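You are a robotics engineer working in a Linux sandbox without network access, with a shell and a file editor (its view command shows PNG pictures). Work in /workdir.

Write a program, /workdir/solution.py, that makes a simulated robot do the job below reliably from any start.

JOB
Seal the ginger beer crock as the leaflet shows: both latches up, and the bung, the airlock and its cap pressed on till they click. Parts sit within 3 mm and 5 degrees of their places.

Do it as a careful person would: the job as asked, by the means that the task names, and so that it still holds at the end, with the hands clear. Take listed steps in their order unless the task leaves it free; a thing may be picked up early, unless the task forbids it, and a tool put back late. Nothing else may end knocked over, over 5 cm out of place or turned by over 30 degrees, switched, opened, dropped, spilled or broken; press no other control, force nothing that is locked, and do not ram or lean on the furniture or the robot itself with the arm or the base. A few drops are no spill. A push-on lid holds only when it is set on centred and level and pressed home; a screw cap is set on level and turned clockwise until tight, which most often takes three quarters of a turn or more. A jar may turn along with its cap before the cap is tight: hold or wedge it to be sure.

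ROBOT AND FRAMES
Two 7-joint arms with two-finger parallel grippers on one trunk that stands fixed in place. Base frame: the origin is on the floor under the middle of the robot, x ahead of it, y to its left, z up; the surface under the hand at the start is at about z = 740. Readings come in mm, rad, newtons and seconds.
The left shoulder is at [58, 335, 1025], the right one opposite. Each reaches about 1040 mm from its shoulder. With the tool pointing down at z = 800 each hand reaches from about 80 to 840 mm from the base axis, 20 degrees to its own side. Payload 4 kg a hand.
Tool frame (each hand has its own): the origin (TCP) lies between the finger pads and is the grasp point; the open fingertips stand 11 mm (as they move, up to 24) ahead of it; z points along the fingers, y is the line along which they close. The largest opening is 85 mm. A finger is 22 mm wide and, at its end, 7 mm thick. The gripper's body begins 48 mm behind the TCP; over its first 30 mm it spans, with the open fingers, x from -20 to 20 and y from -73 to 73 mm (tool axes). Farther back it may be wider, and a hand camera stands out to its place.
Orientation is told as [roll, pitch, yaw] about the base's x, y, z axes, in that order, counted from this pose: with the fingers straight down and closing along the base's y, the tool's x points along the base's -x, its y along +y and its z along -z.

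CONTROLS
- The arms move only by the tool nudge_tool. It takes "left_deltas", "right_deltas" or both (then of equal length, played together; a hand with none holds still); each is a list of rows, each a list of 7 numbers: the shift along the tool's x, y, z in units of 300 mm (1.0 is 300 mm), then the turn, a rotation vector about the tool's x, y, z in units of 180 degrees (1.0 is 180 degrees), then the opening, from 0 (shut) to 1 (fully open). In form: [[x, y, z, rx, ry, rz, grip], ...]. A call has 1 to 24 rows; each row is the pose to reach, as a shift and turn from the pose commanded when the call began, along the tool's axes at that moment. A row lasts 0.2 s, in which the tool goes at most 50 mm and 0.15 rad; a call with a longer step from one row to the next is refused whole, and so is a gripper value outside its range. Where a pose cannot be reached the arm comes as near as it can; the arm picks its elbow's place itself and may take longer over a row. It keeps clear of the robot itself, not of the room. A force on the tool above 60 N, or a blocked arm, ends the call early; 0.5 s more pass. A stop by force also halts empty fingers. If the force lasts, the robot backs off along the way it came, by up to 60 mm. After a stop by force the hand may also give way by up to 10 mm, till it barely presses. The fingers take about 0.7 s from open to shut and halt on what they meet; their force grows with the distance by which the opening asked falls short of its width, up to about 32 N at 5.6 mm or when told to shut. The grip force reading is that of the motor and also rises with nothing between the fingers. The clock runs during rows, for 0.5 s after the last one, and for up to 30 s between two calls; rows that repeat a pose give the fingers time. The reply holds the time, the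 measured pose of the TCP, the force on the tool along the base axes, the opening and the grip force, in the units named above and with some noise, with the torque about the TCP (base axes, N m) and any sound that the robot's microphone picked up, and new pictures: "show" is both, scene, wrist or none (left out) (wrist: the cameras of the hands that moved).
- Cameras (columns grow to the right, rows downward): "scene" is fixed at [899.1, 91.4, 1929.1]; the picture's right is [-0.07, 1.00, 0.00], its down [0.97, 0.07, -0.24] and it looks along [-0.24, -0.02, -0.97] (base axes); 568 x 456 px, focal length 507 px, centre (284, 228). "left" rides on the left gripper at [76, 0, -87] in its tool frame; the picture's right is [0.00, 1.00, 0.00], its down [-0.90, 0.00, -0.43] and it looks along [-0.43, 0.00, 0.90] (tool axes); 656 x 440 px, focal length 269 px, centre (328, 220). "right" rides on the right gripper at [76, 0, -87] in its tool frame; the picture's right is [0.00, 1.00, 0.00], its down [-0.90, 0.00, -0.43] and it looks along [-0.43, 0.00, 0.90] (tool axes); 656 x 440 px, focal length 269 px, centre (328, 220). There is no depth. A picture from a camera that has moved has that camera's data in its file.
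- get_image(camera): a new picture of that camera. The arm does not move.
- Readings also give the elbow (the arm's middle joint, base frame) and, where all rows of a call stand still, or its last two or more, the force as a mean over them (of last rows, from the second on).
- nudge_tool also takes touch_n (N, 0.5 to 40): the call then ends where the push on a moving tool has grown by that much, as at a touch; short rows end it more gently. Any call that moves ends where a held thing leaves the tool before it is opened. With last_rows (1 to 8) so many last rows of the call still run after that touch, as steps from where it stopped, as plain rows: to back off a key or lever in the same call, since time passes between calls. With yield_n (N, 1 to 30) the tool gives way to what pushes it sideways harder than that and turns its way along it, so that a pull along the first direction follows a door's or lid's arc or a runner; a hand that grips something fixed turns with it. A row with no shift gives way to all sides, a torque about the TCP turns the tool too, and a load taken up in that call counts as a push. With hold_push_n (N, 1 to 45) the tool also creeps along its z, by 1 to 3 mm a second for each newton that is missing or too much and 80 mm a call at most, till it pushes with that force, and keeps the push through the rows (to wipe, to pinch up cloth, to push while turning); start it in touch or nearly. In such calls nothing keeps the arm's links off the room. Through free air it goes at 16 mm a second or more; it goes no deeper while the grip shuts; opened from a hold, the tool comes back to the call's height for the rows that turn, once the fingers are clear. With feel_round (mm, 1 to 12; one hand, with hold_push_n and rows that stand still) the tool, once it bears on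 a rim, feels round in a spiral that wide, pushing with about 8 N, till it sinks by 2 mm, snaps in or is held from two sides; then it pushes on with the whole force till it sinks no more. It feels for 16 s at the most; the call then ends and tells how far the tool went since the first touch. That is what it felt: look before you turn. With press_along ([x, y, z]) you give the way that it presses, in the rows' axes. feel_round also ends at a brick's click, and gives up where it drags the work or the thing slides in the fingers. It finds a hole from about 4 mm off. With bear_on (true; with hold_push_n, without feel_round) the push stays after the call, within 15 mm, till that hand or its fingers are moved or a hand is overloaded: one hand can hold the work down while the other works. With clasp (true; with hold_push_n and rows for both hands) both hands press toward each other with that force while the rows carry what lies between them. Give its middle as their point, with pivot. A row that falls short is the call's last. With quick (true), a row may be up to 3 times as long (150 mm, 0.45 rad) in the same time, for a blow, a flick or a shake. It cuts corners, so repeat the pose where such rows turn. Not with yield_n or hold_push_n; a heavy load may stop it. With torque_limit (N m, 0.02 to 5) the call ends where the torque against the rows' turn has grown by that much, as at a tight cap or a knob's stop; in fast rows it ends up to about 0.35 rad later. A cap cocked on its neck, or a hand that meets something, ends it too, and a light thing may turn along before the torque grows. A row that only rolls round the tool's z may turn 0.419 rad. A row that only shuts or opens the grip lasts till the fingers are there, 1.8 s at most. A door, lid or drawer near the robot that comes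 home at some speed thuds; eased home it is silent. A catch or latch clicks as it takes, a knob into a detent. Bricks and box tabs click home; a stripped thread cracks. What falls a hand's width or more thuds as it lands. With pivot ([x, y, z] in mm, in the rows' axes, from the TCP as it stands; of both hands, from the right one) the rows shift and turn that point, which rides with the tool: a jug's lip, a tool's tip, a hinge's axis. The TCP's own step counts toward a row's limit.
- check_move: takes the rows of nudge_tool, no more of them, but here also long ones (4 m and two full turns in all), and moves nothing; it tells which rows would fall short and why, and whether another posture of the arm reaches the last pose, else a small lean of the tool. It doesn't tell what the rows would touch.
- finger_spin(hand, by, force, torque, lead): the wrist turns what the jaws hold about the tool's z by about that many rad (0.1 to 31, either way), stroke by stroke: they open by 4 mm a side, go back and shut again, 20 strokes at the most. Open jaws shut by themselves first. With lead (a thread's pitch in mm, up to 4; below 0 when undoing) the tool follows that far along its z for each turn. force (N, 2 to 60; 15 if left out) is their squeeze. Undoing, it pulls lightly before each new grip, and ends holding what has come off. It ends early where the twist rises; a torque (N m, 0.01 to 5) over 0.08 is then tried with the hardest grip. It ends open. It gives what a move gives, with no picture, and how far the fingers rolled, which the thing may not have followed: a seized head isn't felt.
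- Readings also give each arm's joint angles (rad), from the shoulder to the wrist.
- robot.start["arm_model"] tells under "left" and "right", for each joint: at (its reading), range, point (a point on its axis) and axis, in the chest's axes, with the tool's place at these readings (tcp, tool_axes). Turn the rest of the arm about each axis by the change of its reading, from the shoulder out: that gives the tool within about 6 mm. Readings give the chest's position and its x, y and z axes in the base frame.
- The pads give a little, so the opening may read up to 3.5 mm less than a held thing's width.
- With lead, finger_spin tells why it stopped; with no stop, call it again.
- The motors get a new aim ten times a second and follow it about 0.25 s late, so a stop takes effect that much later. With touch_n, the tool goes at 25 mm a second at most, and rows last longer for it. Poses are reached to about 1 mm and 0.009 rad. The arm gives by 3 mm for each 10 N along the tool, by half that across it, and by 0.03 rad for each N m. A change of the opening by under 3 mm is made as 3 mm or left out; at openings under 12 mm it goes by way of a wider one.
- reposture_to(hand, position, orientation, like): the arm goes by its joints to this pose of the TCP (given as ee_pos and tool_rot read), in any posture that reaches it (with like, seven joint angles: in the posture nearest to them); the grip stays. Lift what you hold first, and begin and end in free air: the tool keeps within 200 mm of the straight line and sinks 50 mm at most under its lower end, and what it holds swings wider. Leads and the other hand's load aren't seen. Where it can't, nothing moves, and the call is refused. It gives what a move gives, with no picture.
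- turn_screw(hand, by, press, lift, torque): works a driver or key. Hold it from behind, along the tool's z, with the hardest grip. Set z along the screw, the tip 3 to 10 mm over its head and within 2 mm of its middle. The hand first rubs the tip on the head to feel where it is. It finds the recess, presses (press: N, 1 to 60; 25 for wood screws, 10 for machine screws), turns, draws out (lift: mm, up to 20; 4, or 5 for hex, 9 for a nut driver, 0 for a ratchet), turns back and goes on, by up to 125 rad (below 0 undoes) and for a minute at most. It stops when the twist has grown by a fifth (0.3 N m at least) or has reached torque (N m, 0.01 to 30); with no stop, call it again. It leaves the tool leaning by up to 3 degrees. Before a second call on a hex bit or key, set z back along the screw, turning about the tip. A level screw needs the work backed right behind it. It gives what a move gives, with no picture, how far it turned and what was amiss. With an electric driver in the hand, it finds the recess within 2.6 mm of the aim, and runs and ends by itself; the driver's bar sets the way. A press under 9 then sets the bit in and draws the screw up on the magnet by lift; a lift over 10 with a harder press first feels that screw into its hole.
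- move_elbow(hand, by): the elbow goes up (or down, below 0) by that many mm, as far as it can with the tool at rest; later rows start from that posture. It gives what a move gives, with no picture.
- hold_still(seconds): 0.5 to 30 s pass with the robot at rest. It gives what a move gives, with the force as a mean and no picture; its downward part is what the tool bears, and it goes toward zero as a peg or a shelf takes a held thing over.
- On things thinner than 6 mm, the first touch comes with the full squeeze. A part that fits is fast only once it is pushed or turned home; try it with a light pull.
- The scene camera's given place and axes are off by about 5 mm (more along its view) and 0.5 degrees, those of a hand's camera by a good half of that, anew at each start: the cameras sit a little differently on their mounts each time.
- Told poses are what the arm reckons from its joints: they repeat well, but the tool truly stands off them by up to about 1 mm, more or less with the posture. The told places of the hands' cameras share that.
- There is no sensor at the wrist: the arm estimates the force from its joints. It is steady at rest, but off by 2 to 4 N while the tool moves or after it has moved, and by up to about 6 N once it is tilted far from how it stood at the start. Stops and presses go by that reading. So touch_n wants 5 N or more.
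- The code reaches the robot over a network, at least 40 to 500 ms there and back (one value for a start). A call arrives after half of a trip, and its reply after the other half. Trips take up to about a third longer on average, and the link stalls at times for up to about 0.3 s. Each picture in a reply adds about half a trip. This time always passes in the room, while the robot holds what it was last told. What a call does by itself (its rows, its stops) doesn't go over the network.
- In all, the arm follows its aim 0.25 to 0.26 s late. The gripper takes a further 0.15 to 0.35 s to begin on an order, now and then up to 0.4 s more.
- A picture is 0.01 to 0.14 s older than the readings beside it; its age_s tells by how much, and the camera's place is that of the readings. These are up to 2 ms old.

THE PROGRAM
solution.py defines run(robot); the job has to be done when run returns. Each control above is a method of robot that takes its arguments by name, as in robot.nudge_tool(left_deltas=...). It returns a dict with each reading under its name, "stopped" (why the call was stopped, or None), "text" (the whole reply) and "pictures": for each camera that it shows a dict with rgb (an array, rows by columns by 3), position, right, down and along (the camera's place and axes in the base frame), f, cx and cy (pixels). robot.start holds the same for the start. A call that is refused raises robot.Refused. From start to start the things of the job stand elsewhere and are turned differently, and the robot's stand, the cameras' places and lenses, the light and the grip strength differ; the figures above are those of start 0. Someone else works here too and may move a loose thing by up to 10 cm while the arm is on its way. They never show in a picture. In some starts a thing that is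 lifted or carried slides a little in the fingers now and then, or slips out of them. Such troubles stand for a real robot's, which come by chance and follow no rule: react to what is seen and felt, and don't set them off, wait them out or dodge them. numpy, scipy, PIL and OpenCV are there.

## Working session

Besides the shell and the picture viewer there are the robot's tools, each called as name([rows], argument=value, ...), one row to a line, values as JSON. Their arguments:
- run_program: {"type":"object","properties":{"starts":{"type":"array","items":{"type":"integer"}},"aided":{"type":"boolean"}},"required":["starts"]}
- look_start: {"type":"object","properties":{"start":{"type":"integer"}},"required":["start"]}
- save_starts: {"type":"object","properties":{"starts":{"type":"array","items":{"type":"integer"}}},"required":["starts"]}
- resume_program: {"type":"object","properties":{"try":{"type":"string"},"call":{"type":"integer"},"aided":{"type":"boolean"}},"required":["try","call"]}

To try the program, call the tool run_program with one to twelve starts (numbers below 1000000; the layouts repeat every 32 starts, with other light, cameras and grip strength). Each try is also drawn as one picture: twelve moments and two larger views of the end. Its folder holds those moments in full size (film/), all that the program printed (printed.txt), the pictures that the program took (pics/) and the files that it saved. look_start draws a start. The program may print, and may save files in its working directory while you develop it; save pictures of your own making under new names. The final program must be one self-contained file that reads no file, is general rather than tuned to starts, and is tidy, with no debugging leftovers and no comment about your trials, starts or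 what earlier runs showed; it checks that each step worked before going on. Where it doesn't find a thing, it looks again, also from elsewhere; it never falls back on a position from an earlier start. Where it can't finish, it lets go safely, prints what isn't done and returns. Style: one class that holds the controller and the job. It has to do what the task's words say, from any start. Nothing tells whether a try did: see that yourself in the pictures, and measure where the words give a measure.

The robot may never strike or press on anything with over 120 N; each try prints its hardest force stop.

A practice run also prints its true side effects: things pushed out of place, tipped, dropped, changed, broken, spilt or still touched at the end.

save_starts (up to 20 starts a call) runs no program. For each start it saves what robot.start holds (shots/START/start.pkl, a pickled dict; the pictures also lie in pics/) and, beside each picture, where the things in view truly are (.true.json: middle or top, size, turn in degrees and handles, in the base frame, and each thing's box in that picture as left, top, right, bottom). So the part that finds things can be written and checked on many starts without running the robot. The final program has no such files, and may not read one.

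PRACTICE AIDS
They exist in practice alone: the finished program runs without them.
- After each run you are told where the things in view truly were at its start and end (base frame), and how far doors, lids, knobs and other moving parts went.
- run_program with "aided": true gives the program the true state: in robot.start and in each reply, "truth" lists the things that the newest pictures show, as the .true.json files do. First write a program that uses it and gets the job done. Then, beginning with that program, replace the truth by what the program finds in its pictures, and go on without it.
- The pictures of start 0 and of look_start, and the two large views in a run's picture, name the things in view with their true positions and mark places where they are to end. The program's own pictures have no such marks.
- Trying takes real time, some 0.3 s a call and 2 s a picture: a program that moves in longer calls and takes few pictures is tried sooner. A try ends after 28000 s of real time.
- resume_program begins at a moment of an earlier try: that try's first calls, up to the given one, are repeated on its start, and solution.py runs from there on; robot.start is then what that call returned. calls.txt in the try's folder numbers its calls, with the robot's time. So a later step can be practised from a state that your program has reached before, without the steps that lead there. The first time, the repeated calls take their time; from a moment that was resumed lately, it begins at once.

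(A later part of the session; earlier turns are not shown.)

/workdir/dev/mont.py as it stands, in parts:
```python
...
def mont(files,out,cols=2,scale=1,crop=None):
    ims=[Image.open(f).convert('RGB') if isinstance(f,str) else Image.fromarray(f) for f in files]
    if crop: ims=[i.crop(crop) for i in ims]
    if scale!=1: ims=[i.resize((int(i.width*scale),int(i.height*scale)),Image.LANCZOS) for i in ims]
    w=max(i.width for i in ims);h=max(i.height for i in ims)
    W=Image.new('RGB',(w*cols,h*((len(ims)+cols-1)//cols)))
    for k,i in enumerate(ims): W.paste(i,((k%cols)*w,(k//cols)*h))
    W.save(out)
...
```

View /workdir/m.png

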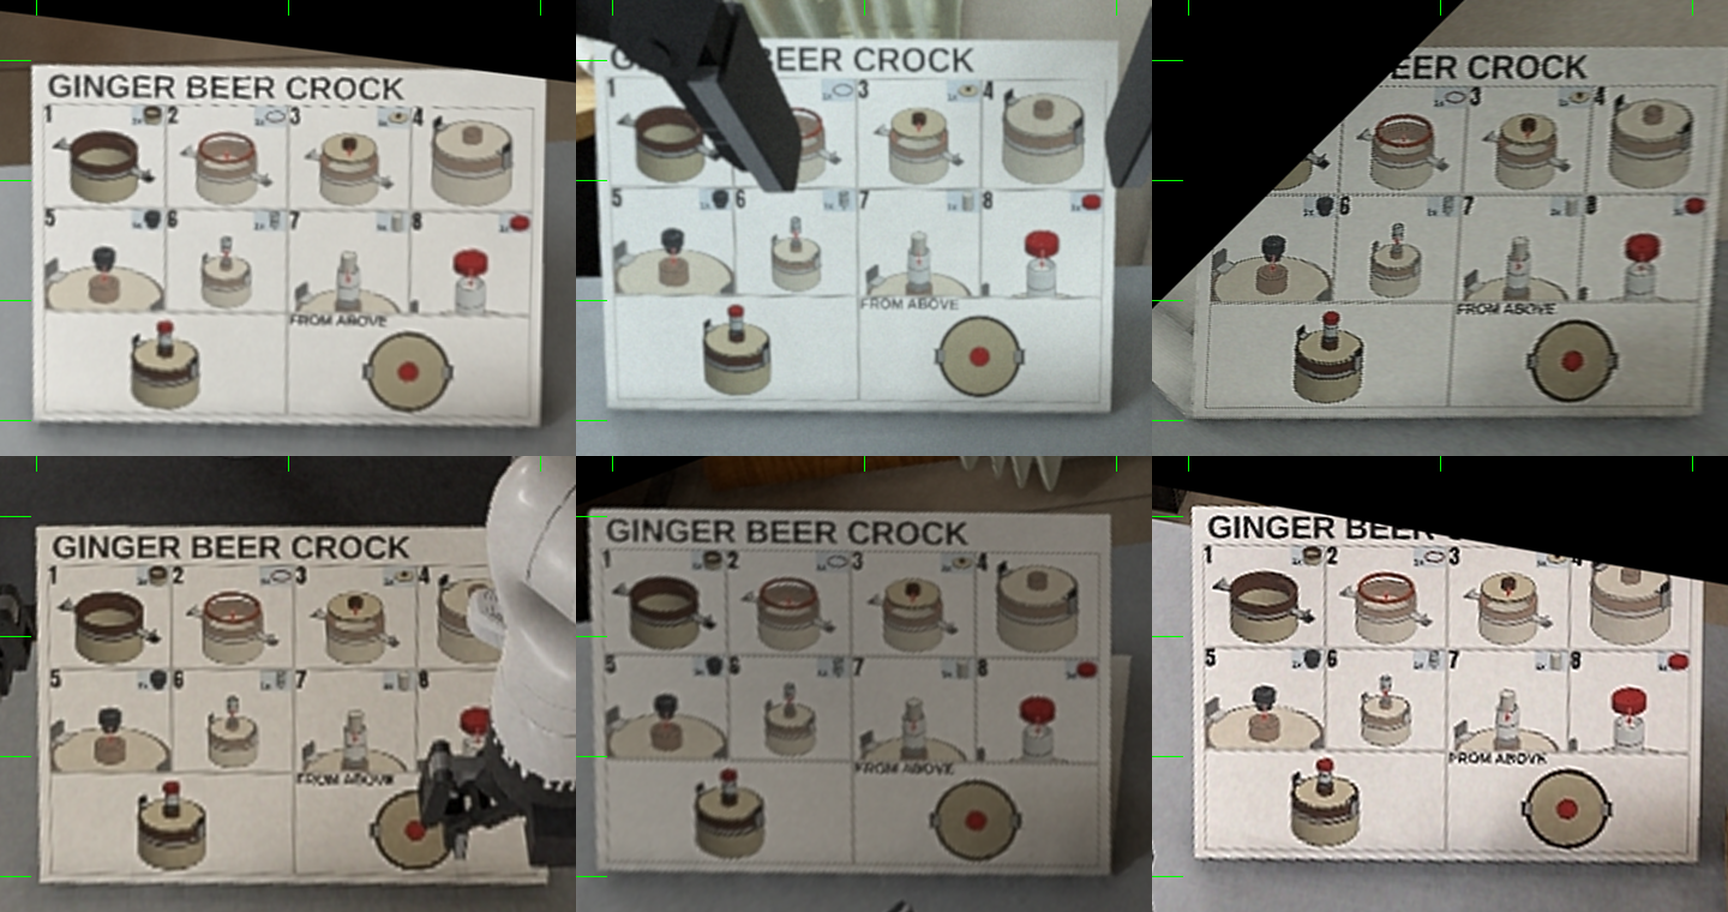

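```bash
cd /workdir && ls -la . dev runs && cat dev/lib0.py && cat dev/kin2.py
```

```text
.:
total 2456
drwxr-xr-x  7 agent agent    4096 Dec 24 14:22 .
drwxr-xr-x 22 root  root     4096 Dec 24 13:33 ..
drwxr-xr-x  2 agent agent    4096 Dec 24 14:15 dev
-rw-r--r--  1 agent agent  734898 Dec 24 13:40 l.png
-rw-r--r--  1 agent agent 1704520 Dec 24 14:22 m.png
drwxr-xr-x  2 agent agent    4096 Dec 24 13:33 pics
drwxr-xr-x 11 agent agent    4096 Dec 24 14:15 runs
drwxr-xr-x 34 agent agent    4096 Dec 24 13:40 shots
-rw-r--r--  1 agent agent   10548 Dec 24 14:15 solution.py
drwxr-xr-x  3 agent agent    4096 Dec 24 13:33 start0
-rw-r--r--  1 agent agent     536 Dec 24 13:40 t1.py
-rw-r--r--  1 agent agent    1138 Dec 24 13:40 t2.py
-rw-r--r--  1 agent agent     610 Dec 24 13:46 t3.py
-rw-r--r--  1 agent agent    1682 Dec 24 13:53 t4.py
-rw-r--r--  1 agent agent    2079 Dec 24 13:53 t5.py
-rw-r--r--  1 agent agent     574 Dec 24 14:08 t6.py
-rw-r--r--  1 agent agent    1060 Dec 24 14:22 t7.py

dev:
total 72
drwxr-xr-x 2 agent agent 4096 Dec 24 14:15 .
drwxr-xr-x 7 agent agent 4096 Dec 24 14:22 ..
-rw-r--r-- 1 agent agent 1625 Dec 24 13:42 e1.py
-rw-r--r-- 1 agent agent 1749 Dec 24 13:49 e2.py
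-rw-r--r-- 1 agent agent 1275 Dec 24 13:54 e3.py
-rw-r--r-- 1 agent agent 1788 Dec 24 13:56 e4.py
-rw-r--r-- 1 agent agent 1687 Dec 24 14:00 e5.py
-rw-r--r-- 1 agent agent 1530 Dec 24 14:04 e6.py
-rw-r--r-- 1 agent agent 1059 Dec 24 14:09 e7.py
-rw-r--r-- 1 agent agent 1626 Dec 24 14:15 e8.py
-rw-r--r-- 1 agent agent 1968 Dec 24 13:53 geo.py
-rw-r--r-- 1 agent agent 1258 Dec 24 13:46 kin.py
-rw-r--r-- 1 agent agent 5806 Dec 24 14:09 kin2.py
-rw-r--r-- 1 agent agent 3116 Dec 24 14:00 lib0.py
-rw-r--r-- 1 agent agent  629 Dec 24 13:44 mont.py
-rw-r--r-- 1 agent agent 1169 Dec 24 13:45 rect.py
-rw-r--r-- 1 agent agent  490 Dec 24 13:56 sh.py

runs:
total 44
drwxr-xr-x 11 agent agent 4096 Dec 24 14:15 .
drwxr-xr-x  7 agent agent 4096 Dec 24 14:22 ..
drwxr-xr-x  4 agent agent 4096 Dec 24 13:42 003_start6
drwxr-xr-x  4 agent agent 4096 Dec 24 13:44 004_start6
drwxr-xr-x  4 agent agent 4096 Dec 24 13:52 005_start20
drwxr-xr-x  4 agent agent 4096 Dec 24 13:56 006_start19
drwxr-xr-x  4 agent agent 4096 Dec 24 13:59 007_start19
drwxr-xr-x  4 agent agent 4096 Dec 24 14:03 008_start19
drwxr-xr-x  4 agent agent 4096 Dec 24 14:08 009_start19
drwxr-xr-x  4 agent agent 4096 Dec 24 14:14 010_start19
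drwxr-xr-x  4 agent agent 4096 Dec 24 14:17 011_start19
import numpy as np, pickle, json, math
from scipy.spatial.transform import Rotation as Rot
R0=np.diag([-1.,1.,-1.])
def rz(a): return Rot.from_euler('z',a).as_matrix()
def down(yaw,lean=0.0):
    "lean>0: fingers tip toward the tool's -x (away from the camera)"
    return rz(yaw)@Rot.from_euler('y',-lean).as_matrix()@R0
class Base:
    def __init__(s,robot):
        s.r=robot; s.last=robot.start; s.grip={h:min(1,robot.start[h+'_gripper_width']/85) for h in('left','right')}
        s.cmd={h:s.pose(h) for h in('left','right')}
        s.T={}; s.note(robot.start); s.shots=[]
    def note(s,rep):
        if 't' in rep: s.last=rep
        t=rep.get('truth')
        if t:
            for x in (t['things'] if isinstance(t,dict) else t): s.T[x['name']]=x
        return rep
    def pose(s,h):
        return np.array(s.last[h+'_ee_pos'],float), Rot.from_euler('xyz',s.last[h+'_tool_rot']).as_matrix()@R0
    def rows(s,h,path,step=45,turn=.14):
        p0,Q0=s.cmd[h]; out=[]; p,Q=p0,Q0
        for (p1,Q1,g) in path:
            rv=Rot.from_matrix(Q.T@Q1).as_rotvec()
            n=max(1,int(math.ceil(max(np.linalg.norm(p1-p)/step,np.linalg.norm(rv)/turn))))
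            for i in range(1,n+1):
                out.append((p+(p1-p)*i/n,Q@Rot.from_rotvec(rv*i/n).as_matrix(),g))
            p,Q=p1,Q1
        return out
    def play(s,h,poses,**k):
        for i in range(0,len(poses),24):
            p0,Q0=s.cmd[h]; ch=poses[i:i+24]
            rows=[[*(Q0.T@(p-p0)/300),*(Rot.from_matrix(Q0.T@Q).as_rotvec()/np.pi),g] for p,Q,g in ch]
            rep=s.note(s.r.nudge_tool(**{h+'_deltas':[[float(v) for v in r] for r in rows]},**k))
            s.grip[h]=ch[-1][2]
            if rep['stopped'] or 'hold_push_n' in k or 'yield_n' in k or np.linalg.norm(s.pose(h)[0]-ch[-1][0])>4:
                s.cmd[h]=s.pose(h); print('  !',rep['stopped'],np.round(s.pose(h)[0]-ch[-1][0],1),s.extra(rep)); 
                if rep['stopped']: break
            else: s.cmd[h]=ch[-1][:2]
        return rep
    def extra(s,rep):
        return ' | '.join(l for l in rep['text'].split('\n') if not l.startswith(('left_','right_','chest','t:','truth','left joints allow','right joints allow'))).replace('the commanded pose is now the measured one','').replace('; the commanded pose now lies on the row\'s line, as far along as the tool got','')[:600]
    def go(s,h,p=None,Q=None,g=None,step=45,**k):
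        p=s.cmd[h][0] if p is None else np.array(p,float); Q=s.cmd[h][1] if Q is None else Q
        return s.play(h,s.rows(h,[(p,Q,s.grip[h] if g is None else g)],step),**k)
    def pic(s,cam,tag=''):
        rep=s.note(s.r.get_image(camera=cam)); P=rep['pictures'][cam]
        s.shots.append(dict(tag=tag,cam=cam,pic=P,rep={k:v for k,v in s.last.items() if k!='pictures'},T=dict(s.T)))
        return P
    def st(s,h,tag=''):
        L=s.last; print(tag,'t',L['t'],h,L[h+'_ee_pos'],L[h+'_tool_rot'],'F',L[h+'_force'],'w',L[h+'_gripper_width'],'ff',L[h+'_finger_force'],'q',L[h+'_joint angles'],s.extra(L))
    def save(s): pickle.dump(s.shots,open('shots.pkl','wb'))
    def c(s,n): return np.array(s.T[n]['centre'],float)
def axrot(a,t):
    K=np.array([[0,-a[2],a[1]],[a[2],0,-a[0]],[-a[1],a[0],0]]); return np.eye(3)+np.sin(t)*K+(1-np.cos(t))*K@K
def bz(a):
    c,s,o=np.cos(a),np.sin(a),np.zeros_like(a); return np.stack([c,-s,o,s,c,o,o,o,o+1],-1).reshape(*a.shape,3,3)
def by(a):
    c,s,o=np.cos(a),np.sin(a),np.zeros_like(a); return np.stack([c,o,s,o,o+1,o,-s,o,c],-1).reshape(*a.shape,3,3)
class Arm:
    def __init__(s,start,h):
        m=start['arm_model'][h]; A=np.array(start['chest axes']).T; c=np.array(start['chest position'])
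        s.at=np.array(m['at']); s.rng=np.array(m['range']); s.pt=np.array(m['point'])@A.T+c; s.ax=np.array(m['axis'])@A.T
        s.ax/=np.linalg.norm(s.ax,axis=1)[:,None]
        s.tcp=A@np.array(m['tcp'])+c; s.Q=Rot.from_matrix(A@np.array(m['tool_axes']).T).as_matrix()
        p,s.Q0,P,A=s.fk(np.zeros(7)); s.sg=np.sign(A[:,1]+A[:,2]); s.S=np.r_[P[0,:2],P[1,2]]
        s.L=[P[3,2]-P[1,2],P[5,2]-P[3,2],p[2]-P[5,2]]; s.side=np.sign(s.S[1])
    def fk(s,q):
        R=np.eye(3);t=np.zeros(3);P=[];A=[]
        for i in range(7):
            p=R@s.pt[i]+t;a=R@s.ax[i];P.append(p);A.append(a)
            M=axrot(a,q[i]-s.at[i]);R=M@R;t=M@(t-p)+p
        return R@s.tcp+t,R@s.Q,np.array(P),np.array(A)
    def ik(s,q,p,Q,n=20):
        q=np.array(q,float)
        for _ in range(n):
            p0,Q0,P,A=s.fk(q); J=np.vstack([np.cross(A,p0-P).T/1000,A.T]); e=np.r_[(p-p0)/1000,Rot.from_matrix(Q@Q0.T).as_rotvec()]
            if np.abs(e).max()<1e-5: break
            q+=J.T@np.linalg.solve(J@J.T+1e-5*np.eye(6),e)
        return q
    def all(s,p,Q):
        a,b,c=s.L; W=p-c*Q[:,2]; D=W-s.S; d=np.linalg.norm(D)
        if d>a+b-4: return np.zeros((0,7)),np.zeros((0,3))
        n=D/d; u=np.array([0,0,1.])-n*n[2]; u/=np.linalg.norm(u); v=np.cross(n,u)
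        k=(a*a-b*b+d*d)/(2*d); psi=np.radians(np.arange(-100,101,4.))
        E=s.S+k*n+np.sqrt(a*a-k*k)*(np.cos(psi)[:,None]*u+np.sin(psi)[:,None]*v)
        U=(E-s.S)/a; a1=np.arctan2(U[:,1],U[:,0]); a2=np.arccos(U[:,2]); R=bz(a1)@by(a2)
        V=np.einsum('nji,nj->ni',R,(W-E)/b); a3=np.arctan2(V[:,1],V[:,0]); a4=np.arccos(V[:,2]); R=R@bz(a3)@by(a4)
        M=R.transpose(0,2,1)@Q@s.Q0.T; out=[]
        for f in(1,-1):
            out.append(np.stack([a1,a2,a3,a4,np.arctan2(f*M[:,1,2],f*M[:,0,2]),f*np.arccos(M[:,2,2].clip(-1,1)),np.arctan2(f*M[:,2,1],-f*M[:,2,0])],1)*s.sg)
        return np.vstack(out),np.vstack([E,E])
    def best(s,p,Q,near):
        q,E=s.all(np.array(p,float),Q)
        if not len(q): return None
        m=np.minimum(q-s.rng[:,0],s.rng[:,1]-q)
        cost=(np.maximum(0,.5-m)**2).sum(1)*30+np.maximum(0,E[:,1]*s.side-350)*.05+np.maximum(0,1400-E[:,2])*.003+.1*((q-near)**2).sum(1)+100*(m.min(1)<.08)+np.maximum(0,.4-abs(q[:,5]))*5
        i=cost.argmin()
        return s.ik(q[i],np.array(p,float),Q) if cost[i]<100 else None
class B2(Base):
    def __init__(s,robot):
        Base.__init__(s,robot); s.arm={h:Arm(robot.start,h) for h in('left','right')}
    def q(s,h): return np.array(s.last[h+'_joint angles'])
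    def jump(s,h,p,Q):
        q=s.arm[h].best(p,Q,s.q(h))
        if q is None: print('no ik',p); return False
        t=s.last['t']; q0=s.q(h)
        try: rep=s.note(s.r.reposture_to(hand=h,position=[float(x) for x in p],orientation=[float(x) for x in Rot.from_matrix(Q@R0).as_euler('xyz')],like=[float(x) for x in q]))
        except s.r.Refused as e: print('refused',e); return False
        s.cmd[h]=(np.array(p,float),Q)
        print('jump',h,'dt %.1f'%(rep['t']-t),'dqmax %.2f'%abs(q-q0).max(),'qerr',np.round(s.q(h)-q,2),'perr',np.round(s.pose(h)[0]-p,1),'E',rep[h+'_elbow'],s.extra(rep)[:200])
        return True
    def line(s,h,p,Q=None,**k):
        p0,Q0=s.cmd[h]; Q=Q0 if Q is None else Q; q=s.q(h); q0=q.copy()
        for pp,QQ,_ in s.rows(h,[(np.array(p,float),Q,0)],10,.05): q=s.arm[h].ik(q,pp,QQ)
        rep=s.go(h,p,Q,**k); print('line',h,'dq',np.round(s.q(h)-q0,2),'vs minnorm',np.round(s.q(h)-q,2)); return rep
def tip(w): return 24-57.15+math.sqrt(57.15**2-(w/2-6)**2)
def ang(a): return np.array([math.cos(a),math.sin(a),0.])
UP=np.array([0,0,1.])
class B3(B2):
    def jump(s,h,p,Q):
        q=s.arm[h].best(p,Q,s.q(h))
        if q is None: print('no ik',p); return False
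        try: rep=s.note(s.r.reposture_to(hand=h,position=[float(x) for x in p],orientation=[float(x) for x in Rot.from_matrix(Q@R0).as_euler('xyz')],like=[float(x) for x in q]))
        except s.r.Refused as e: print('refused',e); return False
        s.cmd[h]=(np.array(p,float),Q)
        if s.extra(rep): print('jump',s.extra(rep))
        return True
    def setgrip(s,h,w,n=2,**k):
        p,Q=s.cmd[h]; return s.play(h,[(p,Q,w/85)]*n,**k)
    def st(s,h,tag=''):
        L=s.last; print(tag,'t',L['t'],L[h+'_ee_pos'],L[h+'_tool_rot'],'F',L[h+'_force'],'M',L[h+'_wrist_torque'],'w',L[h+'_gripper_width'],'ff',L[h+'_finger_force'],s.extra(L))
    def tr(s,*ns):
        for n in ns:
            t=s.T.get(n,{}); print('    ',n,t.get('centre'),'tilt',t.get('tilt'),'yaw',t.get('yaw'),t.get('foot_top_z'),t.get('now',''))
    def viewpose(s,tgt,dist,yaw,lean,up=.25):
        Q=down(yaw,lean); al=Q@np.array([-.43,0,.9]); cam=np.array(tgt)-al*dist-Q@np.array([-.9,0,-.43])*(-dist*up)
        return cam-Q@np.array([76,0,-87.]),Q
import warnings; warnings.filterwarnings('ignore')
def _jump(s,h,p,Q,n=1):
    A=s.arm[h]; q=A.best(p,Q,s.q(h)); assert q is not None,('no ik',p); q0=s.q(h)
    for i in range(1,n+1):
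        qi=q0+(q-q0)*i/n; pi,Qi=A.fk(qi)[:2]
        rep=s.note(s.r.reposture_to(hand=h,position=[float(x) for x in pi],orientation=[float(x) for x in Rot.from_matrix(Qi@R0).as_euler('xyz')],like=[float(x) for x in qi]))
        if n>1: print(i,rep['t'],np.round(pi),np.round(s.q(h)-qi,2),s.extra(rep))
    s.cmd[h]=(np.array(p,float),Q); return True
B3.jump=_jump
```

```bash
cd /workdir && cat dev/geo.py dev/rect.py dev/mont.py dev/sh.py t2.py; cat dev/e8.py; cat dev/e7.py
```

```text
import pickle,numpy as np,cv2,sys
from scipy.spatial.transform import Rotation as Rot
from scipy.optimize import least_squares
from scipy.ndimage import map_coordinates,gaussian_filter
sys.path.insert(0,'/workdir/dev')
from mont import mont
np.set_printoptions(precision=2,suppress=True,linewidth=160)
class V:
    def __init__(s,P):
        s.rgb=np.asarray(P['rgb']);s.im=cv2.GaussianBlur(s.rgb.astype(np.float32),(0,0),.7);s.p=np.array(P['position']);s.R=Rot.from_matrix(np.array([P['right'],P['down'],P['along']]).T).as_matrix();s.f=P['f'];s.c=np.array([P['cx'],P['cy']])-.5
    def proj(s,X,e=np.zeros(6)):
        d=((X-s.p)@s.R-e[:3])@Rot.from_rotvec(e[3:]/1000).as_matrix()
        return s.c+s.f*d[...,:2]/d[...,2:]
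    def at(s,uv):
        sh=uv.shape[:-1];u=uv.reshape(-1,2)
        return np.stack([map_coordinates(s.im[...,k],[u[:,1],u[:,0]],order=1,mode='nearest') for k in range(3)],-1).reshape(*sh,3)
def circ(c,r,z,n=120):
    a=np.arange(n)*2*np.pi/n; return np.stack([c[0]+r*np.cos(a),c[1]+r*np.sin(a),z+0*a],-1)
def edges(v,X,e,rad):
    uv=v.proj(X,e);t=np.roll(uv,-1,0)-np.roll(uv,1,0);n=np.stack([t[:,1],-t[:,0]],1);n/=np.linalg.norm(n,axis=1)[:,None]
    d=np.arange(-rad,rad+.01,.25);I=v.at(uv[:,None]+n[:,None]*d[:,None]);g=np.linalg.norm(np.gradient(I,axis=1),axis=2)*4
    k=g.argmax(1);ok=(k>0)&(k<len(d)-1)&(g.max(1)>3)&(uv[:,0]>5)&(uv[:,0]<650)&(uv[:,1]>5)&(uv[:,1]<262)
    return uv+n*d[k][:,None],n,ok
def sweep(vs,c,e,rs,zs,near=None):
    out=np.zeros((len(zs),len(rs)))
    for v in vs:
        gx=cv2.Sobel(v.im,-1,1,0)/8;gy=cv2.Sobel(v.im,-1,0,1)/8
        for i,z in enumerate(zs):
            X=np.array([circ(c,r,z,90) for r in rs]);uv=v.proj(X,e).astype(np.float32);t=np.roll(uv,-1,1)-np.roll(uv,1,1);t/=np.linalg.norm(t,axis=-1)[...,None]
            g=cv2.remap(gx,uv[...,0],uv[...,1],1)*t[...,1:]-cv2.remap(gy,uv[...,0],uv[...,1],1)*t[...,:1]
            out[i]+=np.sqrt(np.linalg.norm(g,axis=-1)).mean(1)
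    return out
import pickle,numpy as np,cv2,sys
sys.path.insert(0,'/workdir/dev')
from mont import mont
def proj(P,X):
    d=np.asarray(X,float)-np.array(P['position']); z=d@np.array(P['along'])
    return np.stack([P['cx']+P['f']*(d@np.array(P['right']))/z,P['cy']+P['f']*(d@np.array(P['down']))/z],-1)
def rect(P,z,x0,x1,y0,y1,s):
    xs=np.arange(x1,x0,-s);ys=np.arange(y1,y0,-s)
    G=np.stack([*np.meshgrid(xs,ys,indexing='ij'),np.full((len(xs),len(ys)),z)],-1)
    uv=proj(P,G).astype(np.float32)-.5
    return cv2.remap(np.asarray(P['rgb'],np.uint8),uv[...,0],uv[...,1],cv2.INTER_CUBIC)
if __name__=='__main__':
    ims=[]
    for i in range(32):
        d=pickle.load(open(f'shots/{i}/start.pkl','rb'))
        im=rect(d['pictures']['scene'],740,-100,1300,-900,900,6).copy()
        for y in(-500,0,500): cv2.line(im,((900-y)//6,0),((900-y)//6,400),(0,255,0),1)
        for x in(0,1000): cv2.line(im,(0,(1300-x)//6),(400,(1300-x)//6),(0,255,0),1)
        cv2.putText(im,str(i),(3,20),0,.7,(255,255,0),2)
        ims.append(im)
        print(i,d['left_ee_pos'],d['left_tool_rot'],d['right_ee_pos'],d['right_tool_rot'],d['left_elbow'],d['right_elbow'])
    mont(ims,'m.png',6)
import sys
from PIL import Image
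def mont(files,out,cols=2,scale=1,crop=None):
    ims=[Image.open(f).convert('RGB') if isinstance(f,str) else Image.fromarray(f) for f in files]
    if crop: ims=[i.crop(crop) for i in ims]
    if scale!=1: ims=[i.resize((int(i.width*scale),int(i.height*scale)),Image.LANCZOS) for i in ims]
    w=max(i.width for i in ims);h=max(i.height for i in ims)
    W=Image.new('RGB',(w*cols,h*((len(ims)+cols-1)//cols)))
    for k,i in enumerate(ims): W.paste(i,((k%cols)*w,(k//cols)*h))
    W.save(out)
if __name__=='__main__':
    mont(sys.argv[3:],'/workdir/m.png',int(sys.argv[1]),float(sys.argv[2]))
import pickle,sys,glob;sys.path.insert(0,'/workdir/dev')
from mont import mont
d=sorted(glob.glob(f'/workdir/runs/{sys.argv[1]}*'))[-1]
S=pickle.load(open(d+'/shots.pkl','rb'))
print(d,[(i,s['tag'],s['cam'][0]) for i,s in enumerate(S)])
if len(sys.argv)>2:
    ix=[int(i) for i in sys.argv[2].split(',')]
    crop=tuple(int(i) for i in sys.argv[5].split(',')) if len(sys.argv)>5 else None
    mont([S[i]['pic']['rgb'] for i in ix],'/workdir/m.png',int(sys.argv[3]),float(sys.argv[4]),crop)
import json,pickle,numpy as np,glob
from PIL import Image
def truth(i):
    T={}
    for f in glob.glob(f'shots/{i}/pics/*.true.json'):
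        for t in json.load(open(f))['things']: T[t['name']]=t
    return T
if __name__=='__main__':
  names=set()
  for i in range(32):
    T=truth(i); names|=set(T)
    d=pickle.load(open(f'shots/{i}/start.pkl','rb'))
    s=f'{i:2d} '
    for n,k in [('stoneware crock','C'),('sealing ring','R'),('crock lid','L'),('wooden parts block','B'),('airlock','A'),('leaflet','F')]:
        t=T.get(n)
        s+=f"{k}({t['centre'][0]:.0f},{t['centre'][1]:.0f},{t['foot_top_z'][0]:.0f};{t['yaw']:.0f}{',t%d'%t['tilt'] if t['tilt'] else ''}) " if t else k+'? '
    print(s)
  print(names)
  for i in range(32):
    T=truth(i)
    d=pickle.load(open(f'shots/{i}/start.pkl','rb'))
    print(i,[ (T[n]['size'] if n in T else None) for n in ['stoneware crock','sealing ring','crock lid','airlock','airlock float','rubber bung','airlock cap','wooden parts block']].__repr__().replace('.0','').replace(', ',','), np.round(d['pictures']['scene']['position']), d['pictures']['scene']['f'], d['pictures']['left']['f'])
def run(robot):
    np.set_printoptions(suppress=True,linewidth=200)
    s=B3(robot)
    try:
        h='right'; s.pic('scene'); C=s.c('airlock'); Q=down(0)
        s.go(h,s.cmd[h][0]+[0,0,100]); B=s.c('airlock float')
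        s.jump(h,[*B[:2],1000],Q,5); 
        s.go(h,[*B[:2],860],g=40/85); s.pic(h,'float'); s.go(h,[*B[:2],795+23.7],step=10); s.setgrip(h,20); s.st(h,'grip'); s.pic(h,'floatgrip'); s.tr('airlock float')
        s.go(h,[*B[:2],1030],step=25); s.go(h,[*C[:2],1030]); s.go(h,[*C[:2],1010]); s.pic(h,'over'); s.tr('airlock float')
        s.go(h,[*C[:2],951+23.7],step=4,touch_n=6); s.st(h,'touch'); s.pic(h,'touch'); s.pic('left','side'); s.tr('airlock float')
        s.setgrip(h,34); s.st(h,'open'); s.go(h,[*C[:2],1030]); s.pic(h,'float in'); s.pic('left','side'); s.tr('airlock float')
        B=s.c('airlock cap')
        s.go(h,[*B[:2],1030]); s.go(h,[*B[:2],840],g=60/85); s.pic(h,'cap'); s.go(h,[*B[:2],772+22],step=10); s.setgrip(h,0); s.st(h,'grip'); s.pic(h,'capgrip'); s.tr('airlock cap')
        s.go(h,[*B[:2],1030],step=25); s.go(h,[*C[:2],1030]); s.go(h,[*C[:2],995]); s.pic(h,'over'); s.tr('airlock cap')
        s.go(h,[*C[:2],955],step=4,touch_n=6); s.st(h,'touch'); s.pic(h,'touch'); s.tr('airlock cap')
        for f in(8,12,18,24,30):
            s.setgrip(h,0,6,hold_push_n=f); s.st(h,'press %d'%f); s.pic(h); s.tr('airlock cap')
            if 'heard' in s.last['text']: break
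        s.cmd[h]=s.pose(h); s.setgrip(h,60); s.go(h,[*C[:2],1030]); s.pic(h,'done');s.pic('left','side'); s.tr('airlock cap','airlock float','airlock','rubber bung','stoneware crock')
    finally: s.save()
def run(robot):
    np.set_printoptions(suppress=True,linewidth=200)
    s=B3(robot)
    try:
        h='right'; s.grip[h]=0; s.pic('scene'); C=s.c('rubber bung')
        s.go(h,[600,-200,1050])
        d=1.2;z=ang(d); Q=np.array([UP,np.cross(z,UP),z]).T
        p=C-10.2*z; p[2]=1020
        s.jump(h,p,Q,6); s.st(h,'turned'); print(s.q(h),s.last[h+'_elbow']); s.pic(h,'turned'); s.tr('airlock')
        p[2]=960; s.go(h,p,step=10); s.pic(h,'over'); s.tr('airlock')
        s.jump('left',*s.viewpose([*C[:2],920],220,-.3,1.0,.3)); s.pic('left','side')
        p[2]=915; s.go(h,p,step=4,touch_n=6); s.st(h,'touch'); s.pic(h,'touch'); s.pic('left','side');s.tr('airlock')
        for f in(12,18,24,30,36):
            s.setgrip(h,0,6,hold_push_n=f,press_along=[-1,0,0]); s.st(h,'press %d'%f); s.pic(h); s.tr('airlock')
            if 'heard' in s.last['text']: break
        s.pic('left','side')
        s.cmd[h]=s.pose(h); s.setgrip(h,60); s.go(h,s.cmd[h][0]-z*70+UP*20); s.pic(h,'done'); s.tr('airlock','rubber bung','stoneware crock')
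    finally: s.save()
```

View /workdir/start0/pics/000_scene.png

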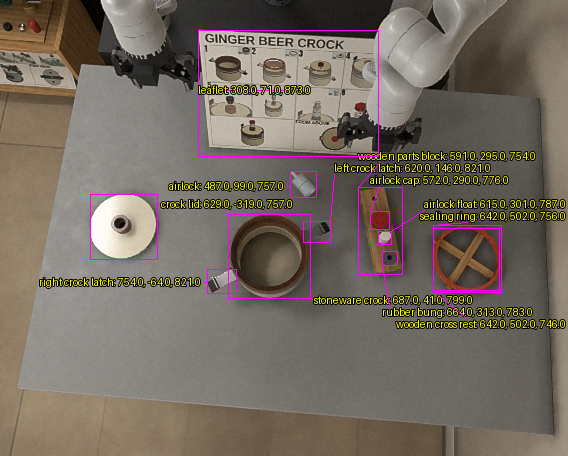

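```bash
cd /workdir && python3 t2.py | head -34 && python3 - <<'E'
import pickle,sys
sys.path.insert(0,'dev')
from mont import mont
ims=[pickle.load(open(f'shots/{i}/start.pkl','rb'))['pictures']['scene']['rgb'] for i in range(16)]
mont(ims,'m.png',4,0.85)
ims=[pickle.load(open(f'shots/{i}/start.pkl','rb'))['pictures']['scene']['rgb'] for i in range(16,32)]
mont(ims,'m2.png',4,0.85)
E
```

```text
 0 C(687,41,740;-57) R(642,502,752;60) L(629,-319,740;106) B(591,295,740;104) A(487,99,740;45,t90) F(308,71,740;91) 
 1 C(603,56,740;-2) R(687,-477,752;-74) L(609,299,740;-131) B(795,-267,740;-82) A(699,-92,740;22,t90) F? 
 2 C(599,51,740;33) R(761,-387,752;-96) L(619,324,740;-152) B(655,-141,740;-93) A(816,-2,740;39,t90) F? 
 3 C(544,28,740;144) R(602,-363,752;-118) L(696,312,740;-162) B(702,-154,740;-92) A(837,-264,740;-127,t90) F? 
 4 C(578,25,740;-146) R(665,-329,752;-99) L(570,271,740;168) B(692,-155,740;-94) A(906,-283,740;-92,t90) F(864,135,740;-100) 
 5 C(595,-16,740;-104) R(699,458,752;60) L(674,-275,740;-81) B(685,201,740;128) A(523,219,740;-50,t90) F(347,70,740;89) 
 6 C(589,12,740;55) R(741,-394,752;-101) L(680,353,740;-46) B? A(583,-198,740;-49,t90) F? 
 7 C(544,-173,740;144) R(691,-556,752;-104) L(577,176,740;-18) B(677,-348,740;-92) A(741,-227,740;-126,t90) F? 
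 8 C(583,-132,740;82) R(737,-508,752;-82) L(637,222,740;169) B? A(773,-137,740;-67,t90) F? 
 9 C(659,140,740;101) R(792,-237,752;-99) L(681,459,740;71) B(596,-43,740;-89) A(501,-164,740;137,t90) F? 
10 C(598,-37,740;-16) R(558,-514,752;-117) L(592,270,740;-138) B(648,-285,740;-128) A(707,-331,747;-128) F? 
11 C(672,-64,740;-80) R(751,-508,752;-100) L(624,179,740;-119) B? A(648,-242,740;-33,t90) F? 
12 C(654,-21,740;-74) R(851,-359,752;-97) L(674,320,740;-8) B(650,-205,740;-85) A(805,111,740;-103,t90) F? 
13 C(570,39,740;-92) R(767,-346,752;-94) L(580,283,740;-106) B(671,-140,740;-75) A(761,-12,740;170,t90) F? 
14 C(656,-120,740;-102) R(845,-485,752;-83) L(612,119,740;174) B(793,-318,740;-93) A(572,-293,740;-42,t90) F? 
15 C(511,-134,740;150) R(613,-493,752;-98) L(489,158,740;-175) B(585,-321,740;-81) A(681,-173,740;-176,t90) F? 
16 C(675,-19,740;109) R(838,-443,752;-84) L(639,241,740;9) B(654,-282,740;-94) A(588,-196,740;-1,t90) F? 
17 C(629,-55,740;8) R(576,-516,752;-83) L(623,211,740;115) B(538,-279,740;-109) A(753,-326,740;-38,t90) F? 
18 C(684,-71,740;-59) R(718,-429,752;-96) L(767,208,740;-128) B(764,-271,740;-89) A(508,-270,740;111,t90) F? 
19 C(536,-15,740;134) R(592,-474,752;-90) L(618,286,740;-51) B(607,-229,740;-93) A(716,-119,740;-68,t90) F? 
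20 C(641,22,740;118) R(617,-408,752;-107) L(711,310,740;-76) B(679,-225,740;-85) A(820,-364,740;-3,t90) F? 
21 C(621,16,740;-64) R(641,-346,752;-85) L(533,305,740;66) B(721,-182,740;-91) A(754,219,740;-35,t90) F? 
22 C(684,-146,740;163) R(729,-551,752;-89) L(508,87,740;172) B(635,-340,740;-90) A(514,-411,740;129,t90) F? 
23 C(505,-59,740;177) R(695,-392,752;-97) L(707,368,740;-128) B(660,-213,740;-90) A(434,-293,740;-132,t90) F? 
24 C(613,-69,740;72) R(790,-504,752;-86) L(586,165,740;-174) B(642,-273,740;-108) A(832,-224,740;-144,t90) F? 
25 C(652,-90,740;169) R(699,-455,752;-75) L(636,245,740;66) B? A(827,-83,740;-103,t90) F? 
26 C(563,-21,740;62) R(615,-402,752;-81) L(473,306,740;8) B(720,-219,740;-88) A(771,-324,740;-99,t90) F(838,61,740;-79) 
27 C(650,-111,740;-24) R(802,-524,752;-119) L(738,202,740;87) B(608,-313,740;-95) A(546,-480,740;49,t90) F? 
28 C(581,-111,740;-69) R(613,-482,752;-105) L(632,172,740;110) B(523,-310,740;-102) A(776,-472,740;-170,t90) F(857,-61,740;-93) 
29 C(609,-94,740;39) R(710,-539,752;-66) L(758,186,740;78) B? A(989,-408,740;-17,t90) F? 
30 C(617,21,740;123) R(695,-344,752;-88) L(732,312,740;25) B? A(815,62,740;76,t90) F? 
31 C(567,-65,740;-121) R(613,-446,752;-84) L(688,247,740;58) B(682,-285,740;-88) A(784,-7,740;5,t90) F? 
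{'airlock float', 'stoneware crock', 'wooden cross rest', 'crock lid', 'sealing ring', 'wooden parts block', 'airlock cap', 'left crock latch', 'leaflet', 'rubber bung', 'airlock', 'right crock latch'}
0 [[190,172,118],[159,159,8],[159,159,34],[35,35,72],[23,23,37],[32,30,28],[42,42,15],[60,200,29]] [ 899.   91. 1929.] 507.3 268.6
```

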